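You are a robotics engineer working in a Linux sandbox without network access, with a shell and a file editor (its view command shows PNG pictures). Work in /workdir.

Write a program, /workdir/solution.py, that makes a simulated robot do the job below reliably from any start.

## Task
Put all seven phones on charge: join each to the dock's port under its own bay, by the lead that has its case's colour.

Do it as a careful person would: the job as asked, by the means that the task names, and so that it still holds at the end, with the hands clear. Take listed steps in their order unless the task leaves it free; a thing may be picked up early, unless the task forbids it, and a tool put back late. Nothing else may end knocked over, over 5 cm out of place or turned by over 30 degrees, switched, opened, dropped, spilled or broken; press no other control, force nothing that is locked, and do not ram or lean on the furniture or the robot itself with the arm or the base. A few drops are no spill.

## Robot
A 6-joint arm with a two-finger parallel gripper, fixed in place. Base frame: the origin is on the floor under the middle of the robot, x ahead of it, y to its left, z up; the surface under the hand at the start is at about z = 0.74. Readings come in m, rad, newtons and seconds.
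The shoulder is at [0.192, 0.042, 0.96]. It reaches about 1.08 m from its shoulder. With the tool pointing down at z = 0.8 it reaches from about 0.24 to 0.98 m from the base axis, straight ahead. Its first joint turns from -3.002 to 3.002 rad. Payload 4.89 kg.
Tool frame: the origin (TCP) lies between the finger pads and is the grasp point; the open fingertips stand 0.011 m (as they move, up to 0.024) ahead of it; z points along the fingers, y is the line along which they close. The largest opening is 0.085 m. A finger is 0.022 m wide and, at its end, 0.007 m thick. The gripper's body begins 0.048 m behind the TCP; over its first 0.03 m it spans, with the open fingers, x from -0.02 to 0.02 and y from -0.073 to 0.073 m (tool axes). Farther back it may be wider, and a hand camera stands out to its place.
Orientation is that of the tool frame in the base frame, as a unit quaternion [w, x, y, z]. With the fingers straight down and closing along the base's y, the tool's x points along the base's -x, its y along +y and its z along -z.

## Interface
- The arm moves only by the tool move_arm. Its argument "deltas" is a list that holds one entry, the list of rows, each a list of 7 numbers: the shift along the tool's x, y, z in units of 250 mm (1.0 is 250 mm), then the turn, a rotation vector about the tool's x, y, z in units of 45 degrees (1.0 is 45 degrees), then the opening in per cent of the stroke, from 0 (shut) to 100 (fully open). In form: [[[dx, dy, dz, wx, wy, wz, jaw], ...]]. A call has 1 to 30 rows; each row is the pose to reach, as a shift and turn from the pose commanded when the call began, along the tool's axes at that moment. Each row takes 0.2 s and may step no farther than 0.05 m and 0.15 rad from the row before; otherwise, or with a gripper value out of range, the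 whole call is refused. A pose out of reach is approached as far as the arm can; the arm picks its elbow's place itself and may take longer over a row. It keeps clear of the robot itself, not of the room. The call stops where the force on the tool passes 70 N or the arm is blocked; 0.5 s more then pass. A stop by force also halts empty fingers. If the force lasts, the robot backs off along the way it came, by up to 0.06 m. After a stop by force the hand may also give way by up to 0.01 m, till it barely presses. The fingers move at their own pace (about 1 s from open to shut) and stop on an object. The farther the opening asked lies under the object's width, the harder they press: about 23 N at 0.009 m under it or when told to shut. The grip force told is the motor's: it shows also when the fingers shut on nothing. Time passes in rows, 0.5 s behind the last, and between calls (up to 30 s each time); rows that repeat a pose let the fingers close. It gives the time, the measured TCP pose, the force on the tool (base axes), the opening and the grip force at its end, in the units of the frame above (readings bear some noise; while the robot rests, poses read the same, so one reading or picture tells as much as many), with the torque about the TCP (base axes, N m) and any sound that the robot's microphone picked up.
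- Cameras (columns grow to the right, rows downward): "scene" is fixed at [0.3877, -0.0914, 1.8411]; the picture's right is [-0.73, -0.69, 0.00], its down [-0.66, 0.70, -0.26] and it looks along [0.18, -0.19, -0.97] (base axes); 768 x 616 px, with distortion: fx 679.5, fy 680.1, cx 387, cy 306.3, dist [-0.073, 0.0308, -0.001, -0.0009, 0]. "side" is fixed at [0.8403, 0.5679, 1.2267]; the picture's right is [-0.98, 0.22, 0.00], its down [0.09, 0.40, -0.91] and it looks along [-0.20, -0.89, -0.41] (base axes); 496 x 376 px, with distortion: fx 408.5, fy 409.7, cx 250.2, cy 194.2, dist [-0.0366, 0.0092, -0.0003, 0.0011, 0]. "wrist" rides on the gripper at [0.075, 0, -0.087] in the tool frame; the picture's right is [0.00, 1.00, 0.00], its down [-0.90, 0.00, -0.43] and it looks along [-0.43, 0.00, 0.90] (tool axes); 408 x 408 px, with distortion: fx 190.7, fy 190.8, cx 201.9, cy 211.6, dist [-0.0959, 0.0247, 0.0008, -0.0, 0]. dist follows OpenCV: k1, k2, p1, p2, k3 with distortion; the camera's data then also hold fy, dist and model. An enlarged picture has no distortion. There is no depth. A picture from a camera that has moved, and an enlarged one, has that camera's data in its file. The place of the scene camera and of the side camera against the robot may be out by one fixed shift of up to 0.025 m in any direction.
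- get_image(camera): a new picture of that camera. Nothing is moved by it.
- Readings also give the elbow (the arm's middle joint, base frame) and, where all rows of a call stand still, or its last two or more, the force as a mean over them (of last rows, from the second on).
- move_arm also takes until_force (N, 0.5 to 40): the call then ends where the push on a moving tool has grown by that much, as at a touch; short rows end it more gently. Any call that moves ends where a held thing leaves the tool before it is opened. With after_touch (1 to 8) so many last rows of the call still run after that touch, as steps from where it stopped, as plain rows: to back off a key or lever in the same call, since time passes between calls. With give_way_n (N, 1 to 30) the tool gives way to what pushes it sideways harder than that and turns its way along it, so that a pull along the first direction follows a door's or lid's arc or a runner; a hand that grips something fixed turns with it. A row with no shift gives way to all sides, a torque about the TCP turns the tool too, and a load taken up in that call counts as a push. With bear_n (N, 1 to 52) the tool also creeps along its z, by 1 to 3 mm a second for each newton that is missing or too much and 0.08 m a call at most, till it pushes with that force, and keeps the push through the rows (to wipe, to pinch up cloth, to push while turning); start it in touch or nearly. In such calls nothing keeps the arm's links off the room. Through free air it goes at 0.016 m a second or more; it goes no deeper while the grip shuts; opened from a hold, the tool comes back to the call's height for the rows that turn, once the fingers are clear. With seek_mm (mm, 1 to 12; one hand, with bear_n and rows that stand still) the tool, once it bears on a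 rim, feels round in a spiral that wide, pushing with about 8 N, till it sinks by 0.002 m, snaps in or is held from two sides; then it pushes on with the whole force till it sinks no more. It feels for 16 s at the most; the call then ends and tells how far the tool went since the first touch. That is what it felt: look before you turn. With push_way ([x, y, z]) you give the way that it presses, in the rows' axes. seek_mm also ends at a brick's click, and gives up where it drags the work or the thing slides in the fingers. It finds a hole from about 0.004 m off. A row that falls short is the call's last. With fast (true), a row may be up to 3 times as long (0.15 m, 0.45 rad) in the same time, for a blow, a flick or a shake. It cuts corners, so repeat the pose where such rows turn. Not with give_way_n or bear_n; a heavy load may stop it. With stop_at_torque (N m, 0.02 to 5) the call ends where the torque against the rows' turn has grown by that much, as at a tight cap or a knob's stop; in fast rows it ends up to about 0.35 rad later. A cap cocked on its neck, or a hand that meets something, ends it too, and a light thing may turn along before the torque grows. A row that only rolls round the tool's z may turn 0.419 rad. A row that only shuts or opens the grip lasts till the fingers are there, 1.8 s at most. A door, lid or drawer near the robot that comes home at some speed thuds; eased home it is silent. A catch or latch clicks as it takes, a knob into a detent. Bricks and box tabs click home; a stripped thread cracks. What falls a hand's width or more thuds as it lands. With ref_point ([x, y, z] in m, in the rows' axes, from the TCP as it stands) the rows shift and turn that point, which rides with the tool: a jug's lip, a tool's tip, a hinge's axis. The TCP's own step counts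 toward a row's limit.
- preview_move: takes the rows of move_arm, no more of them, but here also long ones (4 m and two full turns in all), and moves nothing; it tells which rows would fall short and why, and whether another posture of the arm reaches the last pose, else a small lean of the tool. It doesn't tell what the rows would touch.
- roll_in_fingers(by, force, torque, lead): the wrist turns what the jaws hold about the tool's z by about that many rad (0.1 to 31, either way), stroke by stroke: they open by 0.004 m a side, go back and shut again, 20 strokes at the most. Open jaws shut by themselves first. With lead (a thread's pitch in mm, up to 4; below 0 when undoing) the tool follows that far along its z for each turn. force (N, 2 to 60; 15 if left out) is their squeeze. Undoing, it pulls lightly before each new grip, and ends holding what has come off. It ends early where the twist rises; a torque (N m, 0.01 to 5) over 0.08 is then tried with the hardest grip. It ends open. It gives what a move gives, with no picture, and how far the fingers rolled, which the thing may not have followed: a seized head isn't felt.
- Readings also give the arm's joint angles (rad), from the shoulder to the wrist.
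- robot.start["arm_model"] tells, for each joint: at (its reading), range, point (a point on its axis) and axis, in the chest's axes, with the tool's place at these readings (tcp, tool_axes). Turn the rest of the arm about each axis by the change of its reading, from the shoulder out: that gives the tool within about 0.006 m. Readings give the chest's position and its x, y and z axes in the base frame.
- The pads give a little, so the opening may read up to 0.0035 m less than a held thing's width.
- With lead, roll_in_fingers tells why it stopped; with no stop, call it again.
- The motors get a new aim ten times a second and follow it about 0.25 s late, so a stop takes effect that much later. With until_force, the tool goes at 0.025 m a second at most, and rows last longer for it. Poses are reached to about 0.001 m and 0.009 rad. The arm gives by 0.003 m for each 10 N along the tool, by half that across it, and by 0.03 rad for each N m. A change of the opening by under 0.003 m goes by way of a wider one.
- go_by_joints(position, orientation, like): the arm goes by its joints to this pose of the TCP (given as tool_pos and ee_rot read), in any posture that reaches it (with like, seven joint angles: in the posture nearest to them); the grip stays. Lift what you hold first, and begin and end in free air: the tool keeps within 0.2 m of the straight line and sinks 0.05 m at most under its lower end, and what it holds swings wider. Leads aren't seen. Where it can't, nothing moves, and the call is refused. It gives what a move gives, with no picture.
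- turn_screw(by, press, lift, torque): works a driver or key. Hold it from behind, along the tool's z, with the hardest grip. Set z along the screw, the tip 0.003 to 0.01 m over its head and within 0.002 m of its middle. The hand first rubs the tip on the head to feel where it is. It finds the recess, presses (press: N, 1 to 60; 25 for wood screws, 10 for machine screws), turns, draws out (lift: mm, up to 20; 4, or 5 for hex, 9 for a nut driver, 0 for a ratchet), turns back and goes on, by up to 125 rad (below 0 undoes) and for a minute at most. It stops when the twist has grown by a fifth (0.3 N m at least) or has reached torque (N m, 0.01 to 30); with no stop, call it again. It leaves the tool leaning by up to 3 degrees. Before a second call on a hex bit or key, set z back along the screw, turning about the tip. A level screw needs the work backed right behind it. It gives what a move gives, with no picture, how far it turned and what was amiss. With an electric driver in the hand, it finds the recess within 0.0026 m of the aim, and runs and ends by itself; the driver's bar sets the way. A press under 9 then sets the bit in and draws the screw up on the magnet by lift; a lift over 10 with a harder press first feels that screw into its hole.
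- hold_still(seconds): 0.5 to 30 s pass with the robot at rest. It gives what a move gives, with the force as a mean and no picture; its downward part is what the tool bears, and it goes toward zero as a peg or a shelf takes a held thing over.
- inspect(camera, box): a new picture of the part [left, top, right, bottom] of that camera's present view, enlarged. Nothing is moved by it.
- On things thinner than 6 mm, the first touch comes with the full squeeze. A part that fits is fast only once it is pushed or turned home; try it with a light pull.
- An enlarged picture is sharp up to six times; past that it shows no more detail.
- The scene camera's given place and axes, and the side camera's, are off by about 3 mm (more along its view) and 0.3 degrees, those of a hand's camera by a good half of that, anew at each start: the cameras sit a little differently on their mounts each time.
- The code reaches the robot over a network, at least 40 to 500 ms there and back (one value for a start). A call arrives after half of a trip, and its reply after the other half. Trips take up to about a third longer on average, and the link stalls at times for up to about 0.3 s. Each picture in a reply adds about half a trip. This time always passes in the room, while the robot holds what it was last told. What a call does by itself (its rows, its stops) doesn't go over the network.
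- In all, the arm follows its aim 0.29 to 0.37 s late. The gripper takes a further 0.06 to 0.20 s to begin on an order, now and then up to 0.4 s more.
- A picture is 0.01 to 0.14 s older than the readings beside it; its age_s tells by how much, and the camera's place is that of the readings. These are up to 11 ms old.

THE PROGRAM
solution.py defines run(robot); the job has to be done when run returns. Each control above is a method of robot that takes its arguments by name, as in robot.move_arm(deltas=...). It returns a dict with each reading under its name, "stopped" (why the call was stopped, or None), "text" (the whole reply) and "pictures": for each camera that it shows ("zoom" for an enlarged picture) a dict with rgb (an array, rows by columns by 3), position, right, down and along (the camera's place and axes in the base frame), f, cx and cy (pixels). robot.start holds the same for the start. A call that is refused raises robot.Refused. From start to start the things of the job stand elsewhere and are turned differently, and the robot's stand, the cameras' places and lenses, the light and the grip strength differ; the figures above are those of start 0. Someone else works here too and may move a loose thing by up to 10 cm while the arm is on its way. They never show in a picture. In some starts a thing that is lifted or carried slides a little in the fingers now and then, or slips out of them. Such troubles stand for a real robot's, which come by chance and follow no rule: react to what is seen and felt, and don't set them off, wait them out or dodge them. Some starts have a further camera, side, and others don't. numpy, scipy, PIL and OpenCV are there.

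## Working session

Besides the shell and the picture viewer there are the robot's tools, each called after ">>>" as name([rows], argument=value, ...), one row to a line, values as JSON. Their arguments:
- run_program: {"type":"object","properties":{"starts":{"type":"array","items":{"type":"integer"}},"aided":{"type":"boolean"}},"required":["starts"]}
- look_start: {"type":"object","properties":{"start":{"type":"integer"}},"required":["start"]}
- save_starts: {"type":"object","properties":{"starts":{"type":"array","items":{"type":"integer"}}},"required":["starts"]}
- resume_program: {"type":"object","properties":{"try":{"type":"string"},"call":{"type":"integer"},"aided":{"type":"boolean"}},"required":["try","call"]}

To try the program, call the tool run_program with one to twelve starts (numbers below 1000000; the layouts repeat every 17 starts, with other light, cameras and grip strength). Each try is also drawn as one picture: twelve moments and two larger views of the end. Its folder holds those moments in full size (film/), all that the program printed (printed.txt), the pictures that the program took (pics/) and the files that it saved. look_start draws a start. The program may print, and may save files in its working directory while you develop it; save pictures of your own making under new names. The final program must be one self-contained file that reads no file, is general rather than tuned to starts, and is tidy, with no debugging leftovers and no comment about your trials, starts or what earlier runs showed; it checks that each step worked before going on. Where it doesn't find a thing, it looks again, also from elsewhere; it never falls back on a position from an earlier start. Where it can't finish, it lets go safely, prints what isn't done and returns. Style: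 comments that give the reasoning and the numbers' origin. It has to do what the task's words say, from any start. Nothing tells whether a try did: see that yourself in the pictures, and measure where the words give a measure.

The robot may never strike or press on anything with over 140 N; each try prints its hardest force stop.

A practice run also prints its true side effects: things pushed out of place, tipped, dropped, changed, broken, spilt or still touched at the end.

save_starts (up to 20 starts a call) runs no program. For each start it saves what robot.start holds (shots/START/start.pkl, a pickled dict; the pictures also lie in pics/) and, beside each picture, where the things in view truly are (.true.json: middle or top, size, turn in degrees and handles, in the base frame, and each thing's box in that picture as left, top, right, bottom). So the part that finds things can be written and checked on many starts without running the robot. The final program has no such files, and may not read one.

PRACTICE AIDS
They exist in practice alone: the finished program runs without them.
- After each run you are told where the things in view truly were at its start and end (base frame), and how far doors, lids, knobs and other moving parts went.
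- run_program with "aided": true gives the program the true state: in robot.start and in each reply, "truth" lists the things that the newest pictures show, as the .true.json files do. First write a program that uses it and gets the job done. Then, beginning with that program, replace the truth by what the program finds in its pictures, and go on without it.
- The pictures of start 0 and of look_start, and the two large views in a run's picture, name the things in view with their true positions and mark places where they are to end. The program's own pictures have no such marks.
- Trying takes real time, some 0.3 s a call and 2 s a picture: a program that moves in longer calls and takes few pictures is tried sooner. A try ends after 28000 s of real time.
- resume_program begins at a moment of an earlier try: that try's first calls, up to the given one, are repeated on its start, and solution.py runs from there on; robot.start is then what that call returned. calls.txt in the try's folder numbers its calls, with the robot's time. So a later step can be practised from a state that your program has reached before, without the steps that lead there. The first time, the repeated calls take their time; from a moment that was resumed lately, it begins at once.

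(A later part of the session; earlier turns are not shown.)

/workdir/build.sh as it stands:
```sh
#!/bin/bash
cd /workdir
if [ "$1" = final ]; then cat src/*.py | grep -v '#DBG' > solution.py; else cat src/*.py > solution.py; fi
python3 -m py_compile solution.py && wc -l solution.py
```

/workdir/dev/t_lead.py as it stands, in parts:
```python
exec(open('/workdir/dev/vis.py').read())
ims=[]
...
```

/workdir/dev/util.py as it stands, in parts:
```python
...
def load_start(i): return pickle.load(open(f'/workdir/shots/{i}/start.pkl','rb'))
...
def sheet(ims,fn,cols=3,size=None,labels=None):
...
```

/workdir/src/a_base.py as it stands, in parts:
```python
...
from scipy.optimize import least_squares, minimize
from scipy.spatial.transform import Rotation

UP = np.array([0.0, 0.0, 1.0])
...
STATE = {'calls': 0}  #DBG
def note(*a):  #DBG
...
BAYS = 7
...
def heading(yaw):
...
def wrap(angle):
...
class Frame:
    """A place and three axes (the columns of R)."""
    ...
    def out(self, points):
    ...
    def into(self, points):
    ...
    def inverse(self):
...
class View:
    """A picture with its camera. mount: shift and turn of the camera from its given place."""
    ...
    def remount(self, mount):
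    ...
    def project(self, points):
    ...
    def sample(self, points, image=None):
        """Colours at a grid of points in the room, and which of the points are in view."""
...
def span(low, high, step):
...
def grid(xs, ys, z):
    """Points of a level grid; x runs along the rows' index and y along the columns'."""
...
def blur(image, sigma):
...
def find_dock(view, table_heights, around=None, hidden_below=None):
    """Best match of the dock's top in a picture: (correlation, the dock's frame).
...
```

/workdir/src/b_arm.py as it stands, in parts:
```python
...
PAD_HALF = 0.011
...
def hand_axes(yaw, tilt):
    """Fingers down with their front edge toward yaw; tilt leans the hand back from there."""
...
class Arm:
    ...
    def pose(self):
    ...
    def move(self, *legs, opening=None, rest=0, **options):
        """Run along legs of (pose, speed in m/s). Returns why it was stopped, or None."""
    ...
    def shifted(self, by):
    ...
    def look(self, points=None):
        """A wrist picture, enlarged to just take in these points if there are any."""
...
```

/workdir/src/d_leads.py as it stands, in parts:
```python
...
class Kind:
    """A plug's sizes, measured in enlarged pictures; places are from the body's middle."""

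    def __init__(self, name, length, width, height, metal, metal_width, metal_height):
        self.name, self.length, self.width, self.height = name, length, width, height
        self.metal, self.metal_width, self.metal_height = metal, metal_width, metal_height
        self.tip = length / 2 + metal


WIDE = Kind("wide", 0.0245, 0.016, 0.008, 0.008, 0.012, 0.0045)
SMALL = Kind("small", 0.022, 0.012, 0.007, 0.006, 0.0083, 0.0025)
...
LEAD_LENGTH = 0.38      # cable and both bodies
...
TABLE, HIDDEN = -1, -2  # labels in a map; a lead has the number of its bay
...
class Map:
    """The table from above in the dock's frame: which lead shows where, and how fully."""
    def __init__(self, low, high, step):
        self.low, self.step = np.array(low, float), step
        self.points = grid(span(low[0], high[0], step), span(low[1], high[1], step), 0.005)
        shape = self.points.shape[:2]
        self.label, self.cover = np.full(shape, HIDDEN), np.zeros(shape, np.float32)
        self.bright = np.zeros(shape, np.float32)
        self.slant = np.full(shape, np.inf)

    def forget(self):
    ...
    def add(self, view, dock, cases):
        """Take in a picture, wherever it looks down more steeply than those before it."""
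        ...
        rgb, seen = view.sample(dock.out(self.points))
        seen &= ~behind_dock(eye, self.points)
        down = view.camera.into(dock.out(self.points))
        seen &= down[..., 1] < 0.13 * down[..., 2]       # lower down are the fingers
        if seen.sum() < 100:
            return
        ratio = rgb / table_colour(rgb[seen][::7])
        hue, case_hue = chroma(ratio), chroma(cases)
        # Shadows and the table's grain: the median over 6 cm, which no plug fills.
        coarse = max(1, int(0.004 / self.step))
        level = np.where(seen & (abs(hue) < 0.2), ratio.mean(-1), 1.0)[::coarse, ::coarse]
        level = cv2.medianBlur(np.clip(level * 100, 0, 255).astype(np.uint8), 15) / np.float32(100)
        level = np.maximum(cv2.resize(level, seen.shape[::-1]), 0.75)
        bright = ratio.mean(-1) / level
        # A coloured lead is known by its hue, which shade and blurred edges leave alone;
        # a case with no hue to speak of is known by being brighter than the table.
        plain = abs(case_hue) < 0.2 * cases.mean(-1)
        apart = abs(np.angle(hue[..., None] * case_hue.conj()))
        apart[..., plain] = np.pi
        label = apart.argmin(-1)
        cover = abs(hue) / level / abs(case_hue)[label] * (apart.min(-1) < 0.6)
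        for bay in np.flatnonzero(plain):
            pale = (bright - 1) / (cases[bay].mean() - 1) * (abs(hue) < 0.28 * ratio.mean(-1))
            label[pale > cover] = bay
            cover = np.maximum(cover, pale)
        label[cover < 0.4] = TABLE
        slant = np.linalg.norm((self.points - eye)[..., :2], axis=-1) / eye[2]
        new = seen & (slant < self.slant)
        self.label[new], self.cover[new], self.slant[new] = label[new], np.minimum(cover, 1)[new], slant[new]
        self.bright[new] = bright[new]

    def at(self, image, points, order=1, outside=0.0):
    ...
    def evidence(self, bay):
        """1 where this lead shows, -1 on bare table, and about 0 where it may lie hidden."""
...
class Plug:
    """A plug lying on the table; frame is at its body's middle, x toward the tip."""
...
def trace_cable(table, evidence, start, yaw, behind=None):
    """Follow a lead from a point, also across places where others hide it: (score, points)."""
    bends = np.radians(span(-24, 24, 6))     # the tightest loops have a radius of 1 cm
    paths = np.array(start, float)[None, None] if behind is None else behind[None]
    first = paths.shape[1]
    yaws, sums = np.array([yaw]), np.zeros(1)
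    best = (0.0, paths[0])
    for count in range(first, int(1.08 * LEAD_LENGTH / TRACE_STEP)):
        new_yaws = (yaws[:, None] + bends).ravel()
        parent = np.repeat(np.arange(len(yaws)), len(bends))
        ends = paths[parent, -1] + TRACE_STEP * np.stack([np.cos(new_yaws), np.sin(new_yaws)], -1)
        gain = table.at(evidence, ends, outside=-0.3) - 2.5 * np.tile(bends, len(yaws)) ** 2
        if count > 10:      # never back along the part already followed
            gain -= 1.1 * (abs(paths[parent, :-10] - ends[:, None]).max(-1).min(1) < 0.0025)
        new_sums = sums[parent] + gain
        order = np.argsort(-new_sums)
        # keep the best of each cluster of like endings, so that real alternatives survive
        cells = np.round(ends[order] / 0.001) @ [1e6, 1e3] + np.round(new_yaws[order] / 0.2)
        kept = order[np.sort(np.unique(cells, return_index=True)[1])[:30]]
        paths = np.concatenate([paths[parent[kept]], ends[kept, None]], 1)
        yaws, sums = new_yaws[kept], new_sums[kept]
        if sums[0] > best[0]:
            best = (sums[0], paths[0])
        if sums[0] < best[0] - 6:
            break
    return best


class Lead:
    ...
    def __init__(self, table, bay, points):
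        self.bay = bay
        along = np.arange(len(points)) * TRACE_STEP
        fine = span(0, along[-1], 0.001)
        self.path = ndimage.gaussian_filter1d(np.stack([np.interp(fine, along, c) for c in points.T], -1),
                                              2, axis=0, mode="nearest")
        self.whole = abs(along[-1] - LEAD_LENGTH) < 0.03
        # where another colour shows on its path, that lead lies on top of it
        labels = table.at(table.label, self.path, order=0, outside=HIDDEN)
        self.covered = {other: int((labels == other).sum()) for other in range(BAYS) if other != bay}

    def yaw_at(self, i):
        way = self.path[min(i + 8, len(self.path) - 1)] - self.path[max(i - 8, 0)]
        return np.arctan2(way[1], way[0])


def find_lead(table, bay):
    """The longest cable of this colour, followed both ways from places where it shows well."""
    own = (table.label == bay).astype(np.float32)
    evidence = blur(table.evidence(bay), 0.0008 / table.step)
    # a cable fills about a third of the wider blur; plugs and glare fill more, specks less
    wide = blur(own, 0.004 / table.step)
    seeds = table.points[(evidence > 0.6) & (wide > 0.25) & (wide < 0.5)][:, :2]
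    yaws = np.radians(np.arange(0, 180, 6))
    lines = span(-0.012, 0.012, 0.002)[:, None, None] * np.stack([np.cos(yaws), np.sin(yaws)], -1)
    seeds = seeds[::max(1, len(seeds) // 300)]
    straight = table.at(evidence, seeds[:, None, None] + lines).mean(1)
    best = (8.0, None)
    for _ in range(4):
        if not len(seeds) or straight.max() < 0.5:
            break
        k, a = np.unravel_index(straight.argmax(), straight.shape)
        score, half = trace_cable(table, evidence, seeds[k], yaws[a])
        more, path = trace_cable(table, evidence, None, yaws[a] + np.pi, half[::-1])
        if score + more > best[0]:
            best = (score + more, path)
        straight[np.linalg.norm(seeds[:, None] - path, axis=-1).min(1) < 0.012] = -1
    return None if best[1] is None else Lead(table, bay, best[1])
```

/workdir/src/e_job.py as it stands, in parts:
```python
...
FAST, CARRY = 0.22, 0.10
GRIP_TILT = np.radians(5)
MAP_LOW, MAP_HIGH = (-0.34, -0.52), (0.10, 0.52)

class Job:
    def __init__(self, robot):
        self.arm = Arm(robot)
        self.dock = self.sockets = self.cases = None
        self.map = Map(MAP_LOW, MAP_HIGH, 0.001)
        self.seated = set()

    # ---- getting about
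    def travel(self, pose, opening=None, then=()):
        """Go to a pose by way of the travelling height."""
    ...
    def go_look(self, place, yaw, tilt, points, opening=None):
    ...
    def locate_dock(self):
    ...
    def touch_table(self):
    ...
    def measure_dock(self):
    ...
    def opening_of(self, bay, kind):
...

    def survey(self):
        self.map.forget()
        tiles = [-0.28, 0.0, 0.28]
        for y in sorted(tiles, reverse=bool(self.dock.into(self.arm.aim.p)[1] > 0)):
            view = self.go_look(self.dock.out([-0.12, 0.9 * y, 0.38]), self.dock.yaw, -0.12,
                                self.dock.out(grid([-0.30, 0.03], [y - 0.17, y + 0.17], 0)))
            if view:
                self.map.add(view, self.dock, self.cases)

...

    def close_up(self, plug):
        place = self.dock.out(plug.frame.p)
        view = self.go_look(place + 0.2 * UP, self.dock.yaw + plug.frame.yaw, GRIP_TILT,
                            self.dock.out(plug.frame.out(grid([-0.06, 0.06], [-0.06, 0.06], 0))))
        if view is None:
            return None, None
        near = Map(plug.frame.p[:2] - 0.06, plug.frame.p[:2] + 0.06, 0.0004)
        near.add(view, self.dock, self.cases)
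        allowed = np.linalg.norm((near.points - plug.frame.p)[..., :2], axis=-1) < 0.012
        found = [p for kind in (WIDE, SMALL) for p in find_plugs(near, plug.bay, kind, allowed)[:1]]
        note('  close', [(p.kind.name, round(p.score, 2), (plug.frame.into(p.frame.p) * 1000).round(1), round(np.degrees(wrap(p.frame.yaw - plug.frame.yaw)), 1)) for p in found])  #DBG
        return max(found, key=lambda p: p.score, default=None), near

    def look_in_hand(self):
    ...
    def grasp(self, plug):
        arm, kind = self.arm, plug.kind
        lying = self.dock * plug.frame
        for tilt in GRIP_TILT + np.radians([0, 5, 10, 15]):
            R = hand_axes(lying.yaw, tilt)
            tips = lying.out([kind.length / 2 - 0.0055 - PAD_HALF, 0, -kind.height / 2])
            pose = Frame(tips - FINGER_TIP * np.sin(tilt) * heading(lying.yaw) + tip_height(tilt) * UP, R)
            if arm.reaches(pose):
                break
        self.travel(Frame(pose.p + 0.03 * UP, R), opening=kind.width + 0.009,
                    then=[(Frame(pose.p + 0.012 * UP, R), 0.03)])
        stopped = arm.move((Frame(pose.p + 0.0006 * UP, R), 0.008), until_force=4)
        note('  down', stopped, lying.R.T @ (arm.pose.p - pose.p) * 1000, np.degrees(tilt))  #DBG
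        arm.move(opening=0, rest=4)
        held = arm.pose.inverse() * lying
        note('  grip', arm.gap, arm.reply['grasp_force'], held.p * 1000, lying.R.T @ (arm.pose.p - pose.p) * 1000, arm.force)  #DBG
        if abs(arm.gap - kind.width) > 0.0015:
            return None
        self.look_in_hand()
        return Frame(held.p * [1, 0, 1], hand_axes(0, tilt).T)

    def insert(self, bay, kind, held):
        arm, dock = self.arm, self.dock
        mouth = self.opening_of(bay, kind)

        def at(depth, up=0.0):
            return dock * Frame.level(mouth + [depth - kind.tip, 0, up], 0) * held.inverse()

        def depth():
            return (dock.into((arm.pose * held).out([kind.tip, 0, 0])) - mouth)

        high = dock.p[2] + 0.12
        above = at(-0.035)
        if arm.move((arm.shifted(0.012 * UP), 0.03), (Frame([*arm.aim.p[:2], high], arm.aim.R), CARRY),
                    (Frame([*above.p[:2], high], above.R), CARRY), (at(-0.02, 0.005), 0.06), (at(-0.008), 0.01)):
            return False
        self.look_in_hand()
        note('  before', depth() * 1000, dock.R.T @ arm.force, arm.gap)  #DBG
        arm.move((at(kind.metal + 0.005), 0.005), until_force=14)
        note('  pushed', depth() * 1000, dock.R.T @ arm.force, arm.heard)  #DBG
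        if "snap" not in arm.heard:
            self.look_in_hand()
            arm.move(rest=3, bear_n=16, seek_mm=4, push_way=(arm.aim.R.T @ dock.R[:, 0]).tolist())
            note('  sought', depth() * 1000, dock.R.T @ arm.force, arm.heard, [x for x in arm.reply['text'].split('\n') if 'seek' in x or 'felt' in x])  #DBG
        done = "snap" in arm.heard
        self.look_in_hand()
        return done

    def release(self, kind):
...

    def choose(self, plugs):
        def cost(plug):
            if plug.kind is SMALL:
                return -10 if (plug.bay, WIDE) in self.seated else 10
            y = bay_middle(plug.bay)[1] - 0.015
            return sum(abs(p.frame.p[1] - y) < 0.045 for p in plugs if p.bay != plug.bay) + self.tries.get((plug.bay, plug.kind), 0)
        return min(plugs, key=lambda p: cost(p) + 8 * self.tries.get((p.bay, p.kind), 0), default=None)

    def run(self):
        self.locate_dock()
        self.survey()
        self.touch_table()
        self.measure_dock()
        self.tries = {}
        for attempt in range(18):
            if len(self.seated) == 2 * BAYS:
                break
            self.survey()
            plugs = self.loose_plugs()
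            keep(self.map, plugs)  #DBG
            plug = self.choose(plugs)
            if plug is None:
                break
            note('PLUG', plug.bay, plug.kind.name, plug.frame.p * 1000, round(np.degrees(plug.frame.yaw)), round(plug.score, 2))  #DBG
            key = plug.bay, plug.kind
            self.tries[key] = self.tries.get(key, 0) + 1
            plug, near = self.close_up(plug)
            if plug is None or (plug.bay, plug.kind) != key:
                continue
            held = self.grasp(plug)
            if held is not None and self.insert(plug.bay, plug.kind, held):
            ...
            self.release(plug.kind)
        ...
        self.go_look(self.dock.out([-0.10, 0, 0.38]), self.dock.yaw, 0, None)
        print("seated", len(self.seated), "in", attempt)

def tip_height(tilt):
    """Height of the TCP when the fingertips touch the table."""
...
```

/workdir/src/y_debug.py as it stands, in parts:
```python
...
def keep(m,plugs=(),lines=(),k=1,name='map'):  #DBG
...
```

View /workdir/v/s.png

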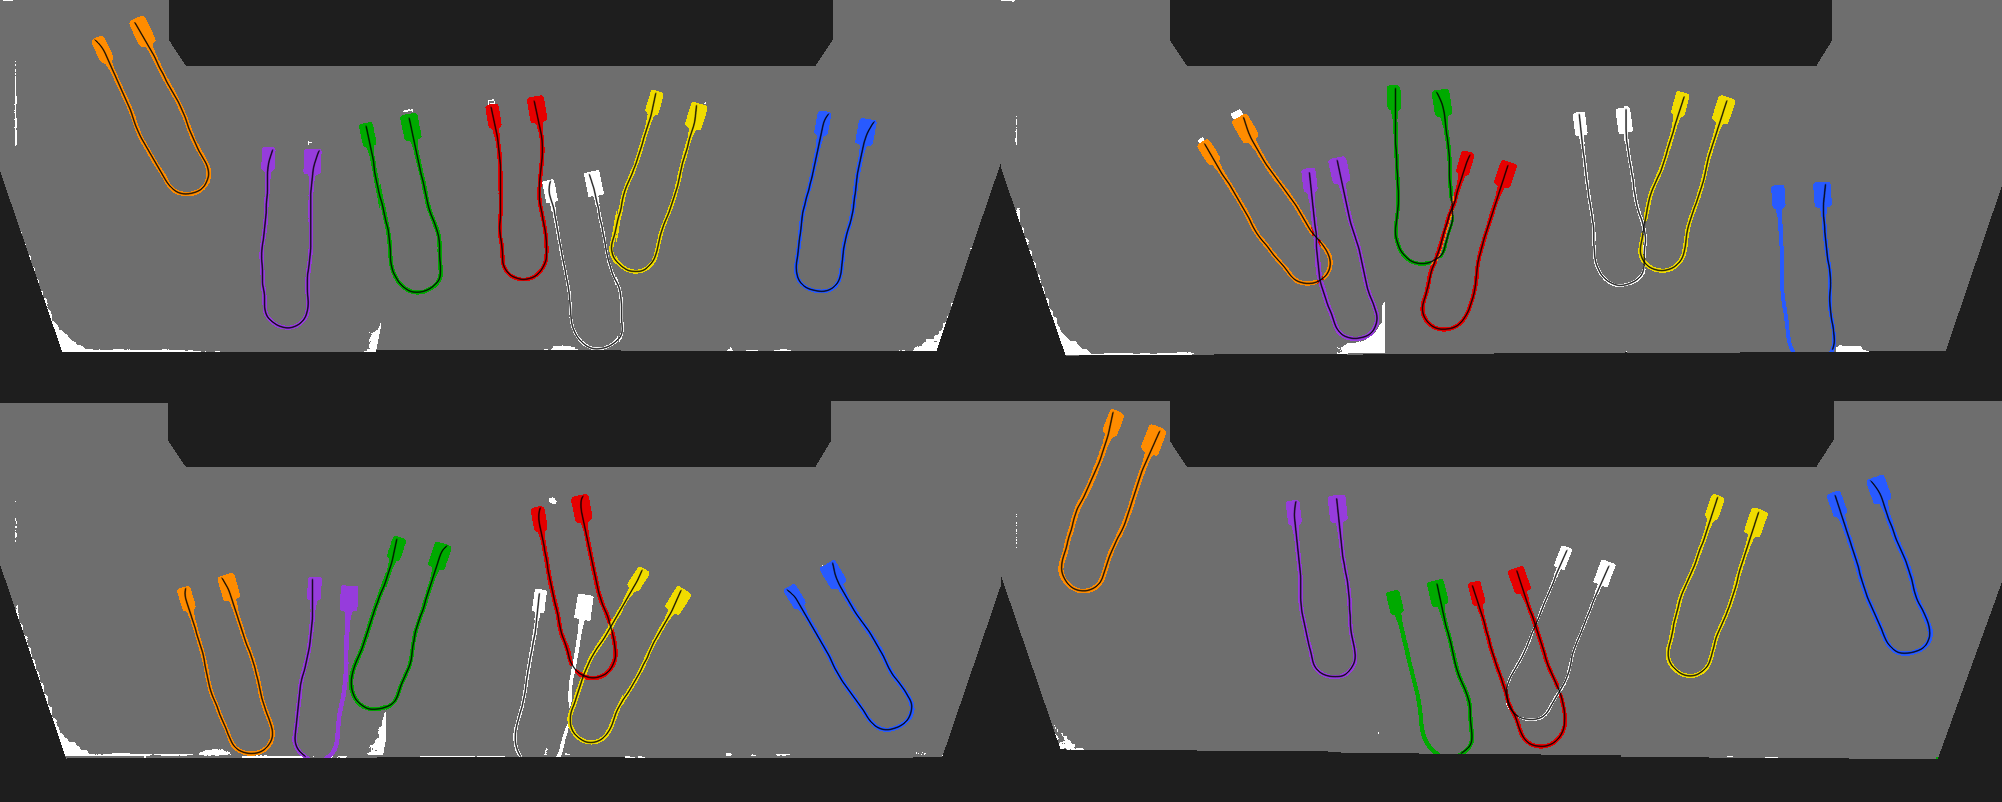

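```bash
cd /tmp; cat > /tmp/a.py <<'E'
exec(open('/workdir/dev/vis.py').read())
ims=[];lb=[];D={}
for s in range(17):
    best=None
    for k in (s,s+17):
        st=load_start(k); v=View(st['pictures']['scene']); sc,d=find_dock(v,[.74])
        if best is None or sc>best[0]: best=(sc,d,v,k)
    sc,d,v,k=best; D[s]=(d.p,d.yaw)
    g=grid(span(-.45,.4,.004),span(-1.15,.6,.004),0)
    im,seen=v.sample(d.out(g)); im[~seen]=0
    r=np.linalg.norm(d.out(g)[...,:2],axis=-1); im[abs(r-.95)<.003]=(255,0,0); im[abs(r-.3)<.003]=(255,0,0)
    for y in (-.4,-.6,-.8): im[:,abs(g[0,:,1]-y)<.002]=(0,255,255)
    im[abs(g[:,0,0]+.25)<.0021]=(0,255,255)
    ims.append(im[::-1,::-1].astype(np.uint8)); lb.append(f'{k} {sc:.2f} {d.into([0,0,0])[:2].round(2)}')
sheet(ims,'s',4,labels=lb); pickle.dump(D,open('/workdir/dev/docks.pkl','wb'))
E
python3 /tmp/a.py
```

```text
(no output)
```

View /workdir/v/s.png

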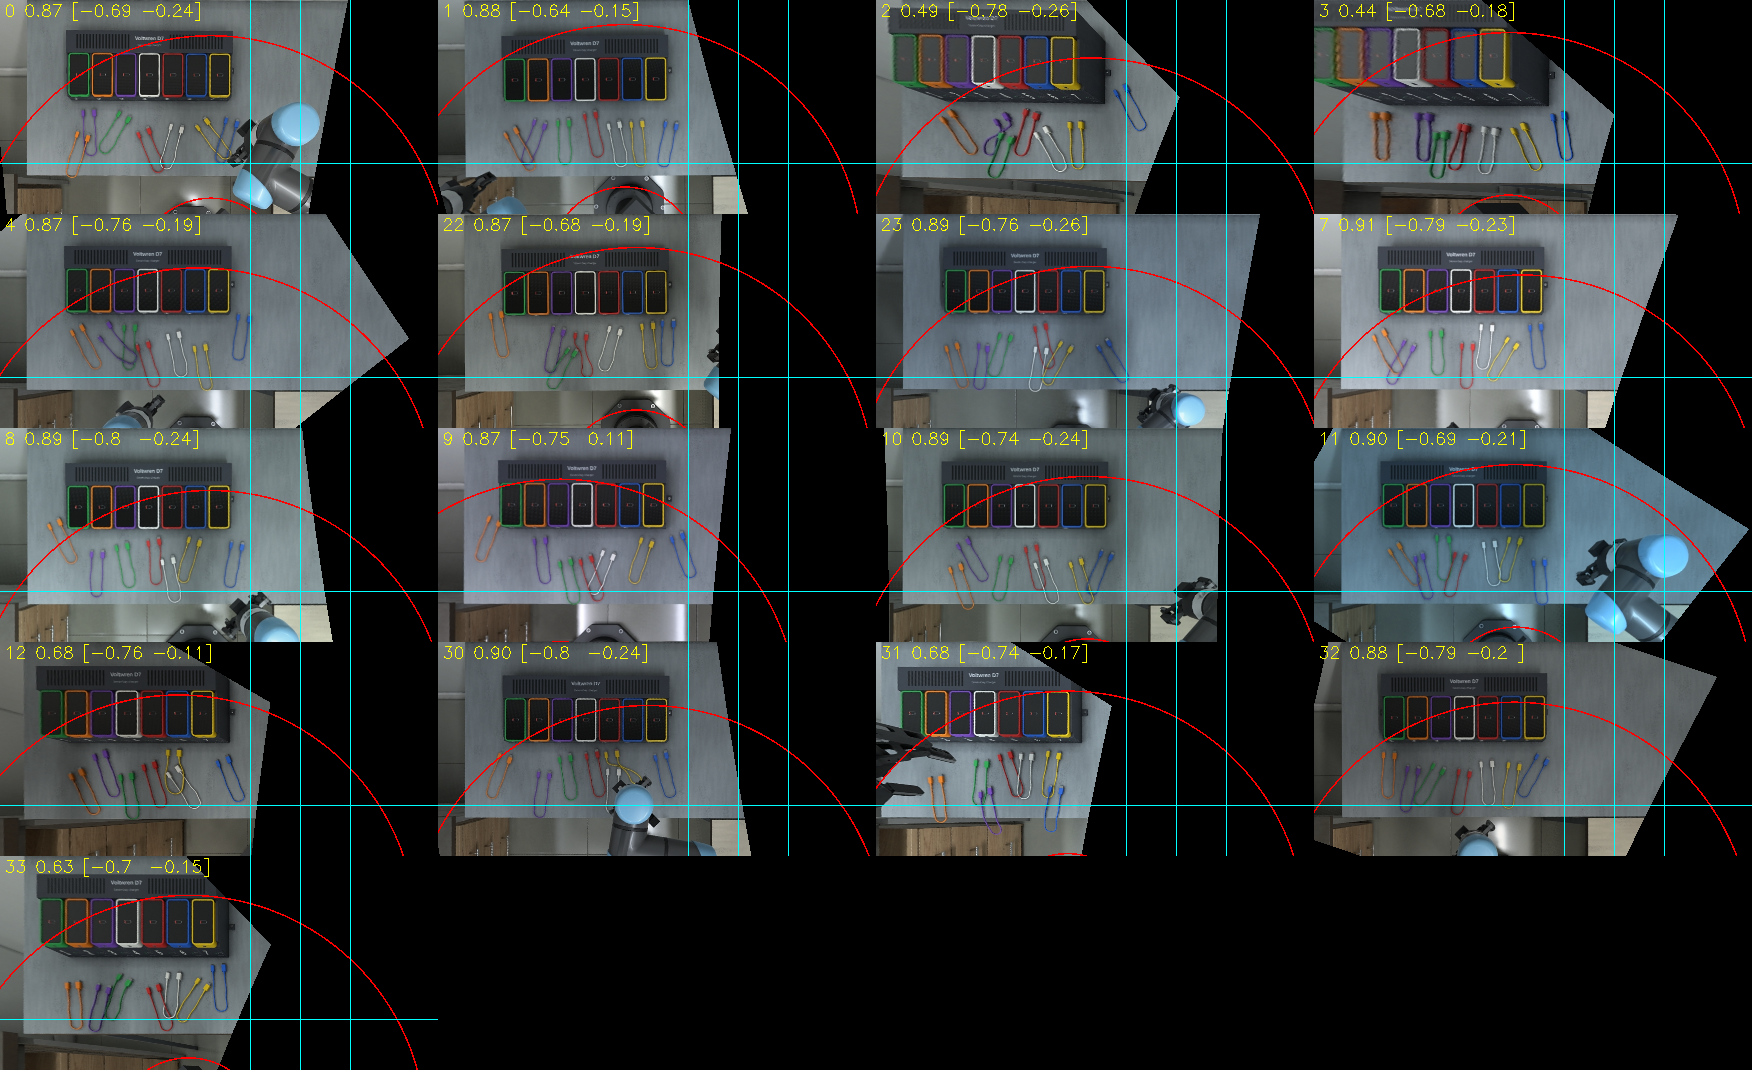

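```bash
cd /workdir; python3 - <<'E'
s=open('src/d_leads.py').read()
old=s[s.index("        # Shadows and the table's grain"):s.index("        bright = ratio.mean(-1) / level")]
new='''        # Shadows and the table's grain: the median over 6 cm, which no plug fills.
        coarse = max(1, int(0.004 / self.step))
        unknown = ~(seen & (abs(hue) < 0.2))[::coarse, ::coarse]
        nearest = ndimage.distance_transform_edt(unknown, return_distances=False, return_indices=True)
        level = ratio.mean(-1)[::coarse, ::coarse][tuple(nearest)]
        level = cv2.medianBlur(np.clip(level * 100, 0, 255).astype(np.uint8), 15) / np.float32(100)
        level = np.maximum(cv2.resize(level, seen.shape[::-1]), 0.75)
'''
s=s.replace(old,new)
s=s.replace('''        self.bright[new] = bright[new]
''','''        self.shade[new] = np.log(ratio.mean(-1) + 0.1)[new]
''').replace("self.bright = np.zeros","self.shade = np.zeros")
s=s.replace('''        self.whole = abs(along[-1] - LEAD_LENGTH) < 0.03
        # where another colour shows on its path, that lead lies on top of it
        labels = table.at(table.label, self.path, order=0, outside=HIDDEN)
        self.covered = {other: int((labels == other).sum()) for other in range(BAYS) if other != bay}

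''','''        self.whole = abs(along[-1] - LEAD_LENGTH) < 0.03
        self.labels = table.at(table.label, self.path, order=0, outside=HIDDEN)
        # the end that shows more colour is the wide plug; the path is to start there
        filled = blur((table.label == bay).astype(np.float32), 0.006 / table.step)
        if table.at(filled, self.path[:20]).max() < table.at(filled, self.path[-20:]).max():
            self.path, self.labels = self.path[::-1], self.labels[::-1]

    def end(self, kind):
        """Roughly where this plug lies."""
        path = self.path if kind is WIDE else self.path[::-1]
        way = path[8] - path[min(45, len(path) - 1)]
        return Plug(self.bay, kind, path[11], np.arctan2(way[1], way[0]), 0.0)

    def bend(self):
        """The middle of the U, with x toward the plugs."""
        middle = len(self.path) // 2
        way = self.path[[max(middle - 70, 0), min(middle + 70, len(self.path) - 1)]].mean(0) - self.path[middle]
        return Frame.level([*self.path[middle], 0], np.arctan2(way[1], way[0]))

    def under(self, other):
        """Over how many millimetres the other lead hides this one."""
        near = cdist(self.path, other.path).min(1) < 0.004
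        return int((near & (self.labels == other.bay)).sum())

''')
s=s.replace("sums[0] < best[0] - 6","sums[0] < best[0] - 9")
s=s.replace('''        if score + more > best[0]:
            best = (score + more, path)
''','''        score += more + 15 * sum(table.at(wide, end).max() > 0.6 for end in (path[:6], path[-6:]))
        if score > best[0]:
            best = (score, path)
''')
s=s.replace('''    seeds = table.points[(evidence > 0.6) & (wide > 0.25) & (wide < 0.5)][:, :2]
''','''    seeds = table.points[(evidence > 0.6) & (wide > 0.25) & (wide < 0.5) & (table.points[..., 0] > -0.28)][:, :2]
''')
open('src/d_leads.py','w').write(s)
s=open('src/a_base.py').read()
s=s.replace("from scipy.spatial.transform","from scipy.spatial.distance import cdist\nfrom scipy.spatial.transform")
open('src/a_base.py','w').write(s)

s=open('src/e_job.py').read()
s=s.replace("MAP_LOW, MAP_HIGH = (-0.34, -0.52), (0.10, 0.52)","""MAP_LOW, MAP_HIGH = (-0.36, -0.76), (0.10, 0.48)
TILES = (0.29, 0.0, -0.29, -0.58)
U_LENGTH, U_WIDTH = 0.182, 0.044    # a lead at rest: from its bend to the bodies' fronts; plug to plug
SLOT_X = -0.06          # where the bodies' fronts of a laid-out lead lie""")
old=s[s.index("    def survey(self):"):s.index("    def close_up(self, plug):")]
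new='''    def survey(self, near=None):
        """Renew the map, or the parts of it near these values of y."""
        tiles = [y for y in TILES if near is None or min(abs(y - v) for v in near) < 0.145 + 0.06]
        here = self.dock.into(self.arm.aim.p)[1]
        for y in sorted(tiles, reverse=abs(here - max(tiles)) < abs(here - min(tiles))):
            view = self.go_look(self.dock.out([-0.14, y, 0.38]), self.dock.yaw, -0.12,
                                self.dock.out(grid([-0.34, 0.03], [y - 0.17, y + 0.17], 0)))
            if view:
                self.views = [(v, t) for v, t in self.views if t != y] + [(view, y)]
        self.map.forget()
        for view, y in self.views:
            view.remount(self.arm.mount)
            self.map.add(view, self.dock, self.cases)
        self.leads = {bay: find_lead(self.map, bay) for bay in range(BAYS) if (bay, SMALL) not in self.seated}
        self.leads = {bay: lead for bay, lead in self.leads.items() if lead}
        keep(self.map, [l.end(k) for l in self.leads.values() for k in (WIDE, SMALL)], [l.path for l in self.leads.values()])  #DBG

    def slot_clear(self, y, bay):
        """Whether no other loose lead lies where one with its wide plug at y would."""
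        return not self.in_slot(y, bay)

    def in_slot(self, y, bay):
        return [lead for lead in self.leads.values() if lead.bay != bay and
                ((abs(lead.path[:, 1] - y - U_WIDTH / 2) < U_WIDTH / 2 + 0.026) & (lead.path[:, 0] > -0.27)).any()]

    def grip_point(self, lead):
        """Where the fingers can take this cable alone, as near its middle as may be: (cost, index)."""
        middle, best = len(lead.path) // 2, (1e3, len(lead.path) // 2)
        others = [other.path for other in self.leads.values() if other is not lead]
        for i in range(max(middle - 90, 0), min(middle + 91, len(lead.path)), 3):
            own = lead.path[abs(np.arange(len(lead.path)) - i) > 30]
            points = Frame.level([*lead.path[i], 0], lead.yaw_at(i)).into(np.pad(np.vstack(others + [own]), ((0, 0), (0, 1))))
            room = np.maximum(abs(points[:, 0]) - PAD_HALF, abs(points[:, 1]) - 0.013).min()
            best = min(best, (abs(i - middle) + 60 * max(0, 1 - room / 0.005) + 200 * (room < 0.002), i))
        return best

    def relay(self, lead, y):
        """Lift a lead by its bend and lay it down, pointing at the dock, with its wide plug at y."""
        arm, dock = self.arm, self.dock
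        i = self.grip_point(lead)[1]
        bend = lead.bend()
        yaw = lead.yaw_at(i)
        yaw += np.pi * (abs(wrap(yaw + 0.25)) + abs(wrap(yaw - bend.yaw + 0.25)) > np.pi)
        place = np.array([*lead.path[i], 0.0])
        view = self.go_look(dock.out(place + 0.2 * UP), dock.yaw + yaw, 0,
                            dock.out(place + grid([-0.05, 0.05], [-0.05, 0.05], 0)))
        near = Map(place[:2] - 0.05, place[:2] + 0.05, 0.0004)
        near.add(view, dock, self.cases)
        piece = lead.path[max(i - 11, 0):i + 12]
        across = heading(yaw + np.pi / 2)
        shifts = span(-0.008, 0.008, 0.0004)
        fits = near.at(blur(near.evidence(lead.bay), 2.5), piece + shifts[:, None, None] * across[:2]).mean(1)
        offsets = (piece - place[:2]) @ across[:2]
        place += (shifts[fits.argmax()] + (offsets.min() + offsets.max()) / 2) * across
        note('  cable', i - len(lead.path) // 2, fits.max().round(2), shifts[fits.argmax()] * 1000)  #DBG
        if fits.max() < 0.2:
            return False
        grip = Frame(place + tip_height(0) * UP, hand_axes(yaw, 0))
        self.travel(dock * Frame(grip.p + 0.03 * UP, grip.R), opening=0.013, then=[(dock * Frame(grip.p + 0.01 * UP, grip.R), 0.03)])
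        arm.move((dock * Frame(grip.p - 0.002 * UP, grip.R), 0.01), until_force=3)
        arm.move(opening=0, rest=3)
        note('  pinch', arm.gap, arm.reply['grasp_force'], (dock.into(arm.pose.p) - grip.p) * 1000, arm.force)  #DBG
        if not 0.001 < arm.gap < 0.0045:
            arm.move(opening=0.013, rest=2)
            return False
        goal = Frame.level([SLOT_X - U_LENGTH, y + U_WIDTH / 2, 0], 0)
        held = bend.inverse() * grip

        def over(frame, ahead, up):
            return dock * frame * Frame(held.p + [ahead, 0, up], held.R)

        def side(at):  #DBG
            if 'side' in arm.robot.start['pictures'] and STATE.setdefault('side', 0) < 6:  #DBG
                STATE['side'] += 1; STATE['calls'] += 1; u, v = View(arm.robot.start['pictures']['side']).project(at)  #DBG
                u, v = np.clip(u, 90, 406), np.clip(v, 68, 308); arm.robot.inspect(camera='side', box=[int(u - 90), int(v - 68), int(u + 90), int(v + 68)])  #DBG
        stopped = arm.move((over(bend, 0, 0.01), 0.04), (over(bend, 0.10, 0.20), CARRY))
        if not stopped:
            arm.look()
            stopped = arm.move((over(goal, 0.12, 0.20), CARRY), rest=3)
            side(arm.pose.p - 0.1 * UP)  #DBG
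        if not stopped:
            stopped = arm.move((over(goal, 0.12, 0.16), 0.05), (over(goal, 0.015, 0.015), 0.07), (over(goal, 0, 0.003), 0.03))
            side(arm.pose.p)  #DBG
        arm.move(opening=0.013, rest=2)
        return not stopped

'''
s=s.replace(old,new)
s=s.replace("        self.seated = set()\n","        self.seated, self.views, self.leads = set(), [], {}\n")
s=s.replace("axis=-1) < 0.012\n","axis=-1) < 0.016\n")
s=s.replace('''        stopped = arm.move((Frame(pose.p + 0.0006 * UP, R), 0.008), until_force=4)''','''        stopped = arm.move((Frame(pose.p - 0.002 * UP, R), 0.008), until_force=3)''')
old=s[s.index("        high = dock.p[2] + 0.12"):s.index("        self.look_in_hand()\n        note('  before'")]
new='''        ahead = at(-0.02)
        way = ahead.p - arm.aim.p
        if arm.move((arm.shifted(0.01 * UP), 0.03), (Frame(ahead.p - 0.6 * way * [1, 1, 0] + 0.004 * UP, ahead.R), 0.06),
                    (ahead, 0.05), (at(-0.008), 0.01)):
            return False
'''
s=s.replace(old,new)
old=s[s.index("    def choose(self, plugs):"):s.index("        self.survey()\n        self.go_look(self.dock.out([-0.10, 0, 0.38])")]
new='''    def plug_in(self, plug):
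        key = plug.bay, plug.kind
        note('PLUG', plug.bay, plug.kind.name, plug.frame.p * 1000, round(np.degrees(plug.frame.yaw)))  #DBG
        plug, near = self.close_up(plug)
        if plug is None or (plug.bay, plug.kind) != key:
            return False
        held = self.grasp(plug)
        if held is not None and self.insert(plug.bay, plug.kind, held):
            self.seated.add(key)
        self.release(plug.kind)
        return key in self.seated

    def on_top(self, lead):
        return [other for other in self.leads.values() if other is not lead and lead.under(other) > max(1, other.under(lead))]

    def step(self, bay):
        lead, port = self.leads.get(bay), self.opening_of(bay, WIDE)[1]
        if lead is None:
            return self.survey()
        if (bay, WIDE) in self.seated:
            far = max((lead.end(k) for k in (WIDE, SMALL)), key=lambda p: np.linalg.norm(p.frame.p[:2] - [-0.012, port]))
            far.kind = SMALL
            self.plug_in(far)
            return self.survey([port])
        blockers = self.in_slot(port, bay)
        wide, small = lead.end(WIDE).frame, lead.end(SMALL).frame
        ready = (lead.whole and not self.on_top(lead) and abs(wide.p[1] - port) < 0.022 and -0.11 < wide.p[0] < -0.035
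                 and abs(wide.yaw) < 0.5 and 0.028 < small.p[1] - wide.p[1] < 0.06)
        if ready and not blockers:
            if self.plug_in(lead.end(WIDE)):
                return self.survey([port])
            return self.survey([port])
        needed = blockers or [lead]
        for one in needed:
            needed += [other for other in self.on_top(one) if other not in needed]
        one = min(needed, key=lambda one: 300 * len(self.on_top(one)) + self.grip_point(one)[0] + 50 * self.tries.get(one.bay, 0))
        self.tries[one.bay] = self.tries.get(one.bay, 0) + 1
        y = next(y for y in [self.opening_of(one.bay, WIDE)[1], *span(-0.70, -0.40, 0.01)[::-1]] if self.slot_clear(y, one.bay))
        note('RELAY', one.bay, 'for', bay, 'from', one.bend().p[:2] * 1000, round(np.degrees(one.bend().yaw)), 'to', round(y * 1000), 'under', [o.bay for o in self.on_top(one)], len(one.path))  #DBG
        self.relay(one, y)
        self.survey([y, one.path[:, 1].min(), one.path[:, 1].max()])
        if one.bay in self.leads:  #DBG
            l = self.leads[one.bay]  #DBG
            note('  laid', *[(np.r_[(l.end(k).frame.p[:2] - [SLOT_X - .011, y + d]) * 1000, np.degrees(l.end(k).frame.yaw)]).round() for k, d in ((WIDE, 0), (SMALL, U_WIDTH))])  #DBG

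    def run(self):
        import time; t0 = time.time()  #DBG
        self.locate_dock()
        self.survey()
        self.touch_table()
        self.measure_dock()
        self.survey()
        self.tries = {}
        for attempt in range(32):
            todo = [bay for bay in range(BAYS) if (bay, SMALL) not in self.seated]
            if not todo:
                break
            self.step(todo[0])
'''
s=s.replace(old,new)
s=s.replace('''"in", attempt)''','''"in", attempt, round(time.time() - t0))''')
open('src/e_job.py','w').write(s)
E
./build.sh
```

```text
1012 solution.py
```

>>> run_program(starts=[0,1,4,6,10,12])

```text
start 0: the program ran to its end; ended at 671 s after 268 calls; force stops 0; side effects: none; picture: runs/011_start0/film.png
truly, at the start (base frame, m): green charging lead middle [0.671, -0.1, 0.742]; green wide plug middle [0.675, -0.203, 0.744], turned -166.0 degrees; green small plug middle [0.717, -0.192, 0.743], turned -166.0 degrees; orange charging lead middle [0.709, 0.063, 0.743]; orange wide plug middle [0.736, -0.037, 0.744], turned -152.0 degrees; orange small plug middle [0.776, -0.017, 0.743], turned -152.0 degrees; purple charging lead middle [0.73, -0.04, 0.742]; purple wide plug middle [0.79, -0.125, 0.744], turned -132.0 degrees; purple small plug middle [0.82, -0.092, 0.743], turned -132.0 degrees; white charging lead middle [0.467, -0.225, 0.743]; white wide plug middle [0.498, -0.324, 0.744], turned -150.0 degrees; white small plug middle [0.536, -0.302, 0.743], turned -150.0 degrees; red charging lead middle [0.502, -0.169, 0.743]; red wide plug middle [0.587, -0.228, 0.744], turned -113.0 degrees; red small plug middle [0.604, -0.188, 0.743], turned -113.0 degrees; blue charging lead middle [0.331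, -0.397, 0.744]
truly, at the end (base frame, m): green charging lead middle [0.687, 0.023, 0.758]; green wide plug middle [0.724, -0.06, 0.744], turned -118.0 degrees; green small plug middle [0.776, -0.005, 0.745], turned -148.0 degrees; orange charging lead middle [0.236, -0.43, 0.757]; orange wide plug middle [0.266, -0.512, 0.744], turned -127.0 degrees; orange small plug middle [0.318, -0.477, 0.744], turned -157.0 degrees; purple charging lead middle [0.151, -0.516, 0.754]; purple wide plug middle [0.186, -0.599, 0.748], turned -112.0 degrees; purple small plug middle [0.242, -0.55, 0.745], turned -152.0 degrees; white charging lead middle [0.467, -0.225, 0.743]; white wide plug middle [0.498, -0.324, 0.744], turned -150.0 degrees; white small plug middle [0.536, -0.302, 0.743], turned -150.0 degrees; red charging lead middle [0.502, -0.169, 0.743]; red wide plug middle [0.587, -0.228, 0.744], turned -113.0 degrees; red small plug middle [0.604, -0.188, 0.743], turned -113.0 degrees; blue charging lead middle [0.331, -0.397, 0.744]
seated 0 in 31 886

start 1: the program ran to its end; ended at 604 s after 270 calls; force stops 0; side effects: none; picture: runs/011_start1/film.png
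truly, at the start (base frame, m): green charging lead middle [0.498, -0.152, 0.742]; green wide plug middle [0.556, -0.237, 0.744], turned -133.0 degrees; green small plug middle [0.586, -0.205, 0.743], turned -133.0 degrees; orange charging lead middle [0.595, -0.017, 0.743]; orange wide plug middle [0.685, -0.068, 0.744], turned -107.0 degrees; orange small plug middle [0.699, -0.025, 0.743], turned -107.0 degrees; purple charging lead middle [0.593, -0.06, 0.743]; purple wide plug middle [0.615, -0.16, 0.744], turned -154.0 degrees; purple small plug middle [0.655, -0.142, 0.743], turned -154.0 degrees; white charging lead middle [0.338, -0.298, 0.742]; white wide plug middle [0.41, -0.373, 0.744], turned -124.0 degrees; white small plug middle [0.434, -0.336, 0.743], turned -124.0 degrees; red charging lead middle [0.434, -0.259, 0.742]; red wide plug middle [0.505, -0.334, 0.744], turned -124.0 degrees; red small plug middle [0.529, -0.298, 0.743], turned -124.0 degrees; blue charging lead middle [0.207, -0.428, 0.742]
truly, at the end (base frame, m): green charging lead middle [0.582, -0.01, 0.758]; green wide plug middle [0.606, -0.104, 0.744], turned -125.0 degrees; green small plug middle [0.684, -0.043, 0.745], turned -145.0 degrees; orange charging lead middle [0.116, -0.478, 0.756]; orange wide plug middle [0.115, -0.589, 0.745], turned -147.0 degrees; orange small plug middle [0.221, -0.511, 0.745], turned -150.0 degrees; purple charging lead middle [0.031, -0.585, 0.746]; purple wide plug middle [0.103, -0.523, 0.744], turned 101.0 degrees; purple small plug middle [0.139, -0.569, 0.745], turned 119.0 degrees; white charging lead middle [0.33, -0.313, 0.742]; white wide plug middle [0.41, -0.374, 0.744], turned -115.0 degrees; white small plug middle [0.433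, -0.336, 0.743], turned -115.0 degrees; red charging lead middle [0.433, -0.26, 0.742]; red wide plug middle [0.505, -0.334, 0.744], turned -124.0 degrees; red small plug middle [0.529, -0.298, 0.743], turned -124.0 degrees; blue charging lead middle [0.206, -0.429, 0.742]
seated 0 in 31 838

start 4: the program ran to its end; ended at 622 s after 272 calls; force stops 0; side effects: none; picture: runs/011_start4/film.png
truly, at the start (base frame, m): green charging lead middle [0.619, -0.219, 0.742]; green wide plug middle [0.675, -0.308, 0.744], turned -139.0 degrees; green small plug middle [0.704, -0.276, 0.743], turned -135.0 degrees; orange charging lead middle [0.731, -0.108, 0.742]; orange wide plug middle [0.821, -0.159, 0.744], turned -107.0 degrees; orange small plug middle [0.834, -0.116, 0.743], turned -107.0 degrees; purple charging lead middle [0.647, -0.204, 0.744]; purple wide plug middle [0.755, -0.242, 0.744], turned -103.0 degrees; purple small plug middle [0.739, -0.177, 0.743], turned -95.0 degrees; white charging lead middle [0.46, -0.338, 0.742]; white wide plug middle [0.533, -0.411, 0.744], turned -123.0 degrees; white small plug middle [0.557, -0.374, 0.743], turned -123.0 degrees; red charging lead middle [0.512, -0.231, 0.742]; red wide plug middle [0.591, -0.298, 0.744], turned -118.0 degrees; red small plug middle [0.611, -0.259, 0.743], turned -118.0 degrees; blue charging lead middle [0.338, -0.557, 0.742]
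truly, at the end (base frame, m): green charging lead middle [0.693, -0.05, 0.756]; green wide plug middle [0.729, -0.14, 0.745], turned -115.0 degrees; green small plug middle [0.789, -0.077, 0.745], turned -147.0 degrees; orange charging lead middle [0.196, -0.544, 0.756]; orange wide plug middle [0.187, -0.66, 0.745], turned -155.0 degrees; orange small plug middle [0.286, -0.589, 0.745], turned -161.0 degrees; purple charging lead middle [0.141, -0.658, 0.742]; purple wide plug middle [0.206, -0.729, 0.744], turned -121.0 degrees; purple small plug middle [0.228, -0.717, 0.743], turned -133.0 degrees; white charging lead middle [0.46, -0.339, 0.742]; white wide plug middle [0.533, -0.411, 0.744], turned -123.0 degrees; white small plug middle [0.557, -0.374, 0.743], turned -121.0 degrees; red charging lead middle [0.512, -0.231, 0.742]; red wide plug middle [0.591, -0.298, 0.744], turned -118.0 degrees; red small plug middle [0.611, -0.259, 0.743], turned -118.0 degrees; blue charging lead middle [0.336, -0.559, 0.742]
seated 0 in 31 861

start 6: the program ran to its end; ended at 685 s after 267 calls; force stops 0; side effects: none; picture: runs/011_start6/film.png
truly, at the start (base frame, m): green charging lead middle [0.652, -0.14, 0.742]; green wide plug middle [0.68, -0.242, 0.744], turned -153.0 degrees; green small plug middle [0.716, -0.216, 0.743], turned -154.0 degrees; orange charging lead middle [0.731, -0.001, 0.742]; orange wide plug middle [0.809, -0.069, 0.744], turned -119.0 degrees; orange small plug middle [0.83, -0.03, 0.743], turned -119.0 degrees; purple charging lead middle [0.667, -0.06, 0.742]; purple wide plug middle [0.715, -0.147, 0.744], turned -138.0 degrees; purple small plug middle [0.746, -0.129, 0.743], turned -138.0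 degrees; white charging lead middle [0.501, -0.212, 0.743]; white wide plug middle [0.543, -0.307, 0.745], turned -145.0 degrees; white small plug middle [0.578, -0.28, 0.743], turned -143.0 degrees; red charging lead middle [0.541, -0.301, 0.743]; red wide plug middle [0.615, -0.374, 0.744], turned -124.0 degrees; red small plug middle [0.637, -0.336, 0.743], turned -125.0 degrees; blue charging lead middle [0.299, -0.459, 0.742]
truly, at the end (base frame, m): green charging lead middle [0.735, -0.018, 0.756]; green wide plug middle [0.768, -0.115, 0.744], turned -126.0 degrees; green small plug middle [0.829, -0.052, 0.744], turned -148.0 degrees; orange charging lead middle [0.219, -0.53, 0.754]; orange wide plug middle [0.249, -0.625, 0.746], turned -118.0 degrees; orange small plug middle [0.316, -0.567, 0.745], turned -151.0 degrees; purple charging lead middle [0.668, -0.059, 0.742]; purple wide plug middle [0.716, -0.147, 0.744], turned -141.0 degrees; purple small plug middle [0.746, -0.129, 0.743], turned -139.0 degrees; white charging lead middle [0.501, -0.212, 0.743]; white wide plug middle [0.543, -0.307, 0.745], turned -145.0 degrees; white small plug middle [0.578, -0.28, 0.743], turned -143.0 degrees; red charging lead middle [0.541, -0.301, 0.743]; red wide plug middle [0.615, -0.374, 0.744], turned -124.0 degrees; red small plug middle [0.637, -0.336, 0.743], turned -125.0 degrees; blue charging lead middle [0.299, -0.459, 0.742]
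seated 0 in 31 874

start 10: the program ran to its end; ended at 615 s after 270 calls; force stops 0; side effects: none; picture: runs/011_start10/film.png
truly, at the start (base frame, m): green charging lead middle [0.618, -0.124, 0.742]; green wide plug middle [0.657, -0.22, 0.744], turned -146.0 degrees; green small plug middle [0.693, -0.195, 0.743], turned -146.0 degrees; orange charging lead middle [0.7, 0.002, 0.742]; orange wide plug middle [0.78, -0.063, 0.744], turned -117.0 degrees; orange small plug middle [0.8, -0.023, 0.743], turned -117.0 degrees; purple charging lead middle [0.741, -0.106, 0.742]; purple wide plug middle [0.833, -0.154, 0.744], turned -105.0 degrees; purple small plug middle [0.844, -0.111, 0.743], turned -105.0 degrees; white charging lead middle [0.475, -0.251, 0.743]; white wide plug middle [0.557, -0.314, 0.744], turned -115.0 degrees; white small plug middle [0.575, -0.274, 0.744], turned -116.0 degrees; red charging lead middle [0.55, -0.256, 0.742]; red wide plug middle [0.623, -0.329, 0.744], turned -122.0 degrees; red small plug middle [0.647, -0.292, 0.743], turned -122.0 degrees; blue charging lead middle [0.368, -0.408, 0.743]
truly, at the end (base frame, m): green charging lead middle [0.731, -0.016, 0.756]; green wide plug middle [0.763, -0.11, 0.744], turned -122.0 degrees; green small plug middle [0.829, -0.047, 0.745], turned -148.0 degrees; orange charging lead middle [0.273, -0.463, 0.756]; orange wide plug middle [0.31, -0.554, 0.745], turned -123.0 degrees; orange small plug middle [0.366, -0.499, 0.745], turned -146.0 degrees; purple charging lead middle [0.199, -0.555, 0.751]; purple wide plug middle [0.226, -0.662, 0.744], turned -125.0 degrees; purple small plug middle [0.301, -0.587, 0.744], turned -148.0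 degrees; white charging lead middle [0.475, -0.251, 0.743]; white wide plug middle [0.557, -0.314, 0.744], turned -115.0 degrees; white small plug middle [0.575, -0.274, 0.744], turned -116.0 degrees; red charging lead middle [0.55, -0.256, 0.742]; red wide plug middle [0.623, -0.329, 0.744], turned -122.0 degrees; red small plug middle [0.647, -0.292, 0.743], turned -122.0 degrees; blue charging lead middle [0.368, -0.408, 0.743]
seated 0 in 31 847

start 12: the program ran to its end; ended at 535 s after 214 calls; force stops 0; side effects: none; picture: runs/011_start12/film.png
truly, at the start (base frame, m): green charging lead middle [0.484, -0.24, 0.742]; green wide plug middle [0.552, -0.318, 0.744], turned -126.0 degrees; green small plug middle [0.578, -0.282, 0.743], turned -126.0 degrees; orange charging lead middle [0.613, -0.135, 0.742]; orange wide plug middle [0.699, -0.192, 0.744], turned -111.0 degrees; orange small plug middle [0.715, -0.151, 0.743], turned -111.0 degrees; purple charging lead middle [0.605, -0.242, 0.742]; purple wide plug middle [0.686, -0.307, 0.744], turned -117.0 degrees; purple small plug middle [0.705, -0.268, 0.743], turned -117.0 degrees; white charging lead middle [0.351, -0.422, 0.742]; white wide plug middle [0.445, -0.464, 0.744], turned -102.0 degrees; white small plug middle [0.454, -0.421, 0.743], turned -102.0 degrees; red charging lead middle [0.444, -0.342, 0.742]; red wide plug middle [0.521, -0.412, 0.744], turned -120.0 degrees; red small plug middle [0.542, -0.373, 0.743], turned -120.0 degrees; blue charging lead middle [0.249, -0.568, 0.742]
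truly, at the end (base frame, m): green charging lead middle [0.623, -0.109, 0.758]; green wide plug middle [0.648, -0.204, 0.744], turned -130.0 degrees; green small plug middle [0.698, -0.15, 0.744], turned -156.0 degrees; orange charging lead middle [0.156, -0.58, 0.76]; orange wide plug middle [0.183, -0.668, 0.745], turned -129.0 degrees; orange small plug middle [0.235, -0.625, 0.745], turned -161.0 degrees; purple charging lead middle [0.073, -0.673, 0.752]; purple wide plug middle [0.113, -0.745, 0.746], turned -95.0 degrees; purple small plug middle [0.177, -0.707, 0.745], turned -144.0 degrees; white charging lead middle [0.351, -0.422, 0.742]; white wide plug middle [0.445, -0.464, 0.744], turned -102.0 degrees; white small plug middle [0.454, -0.421, 0.743], turned -102.0 degrees; red charging lead middle [0.444, -0.342, 0.742]; red wide plug middle [0.521, -0.412, 0.744], turned -120.0 degrees; red small plug middle [0.542, -0.373, 0.743], turned -120.0 degrees; blue charging lead middle [0.249, -0.568, 0.742]
seated 0 in 31 727
```

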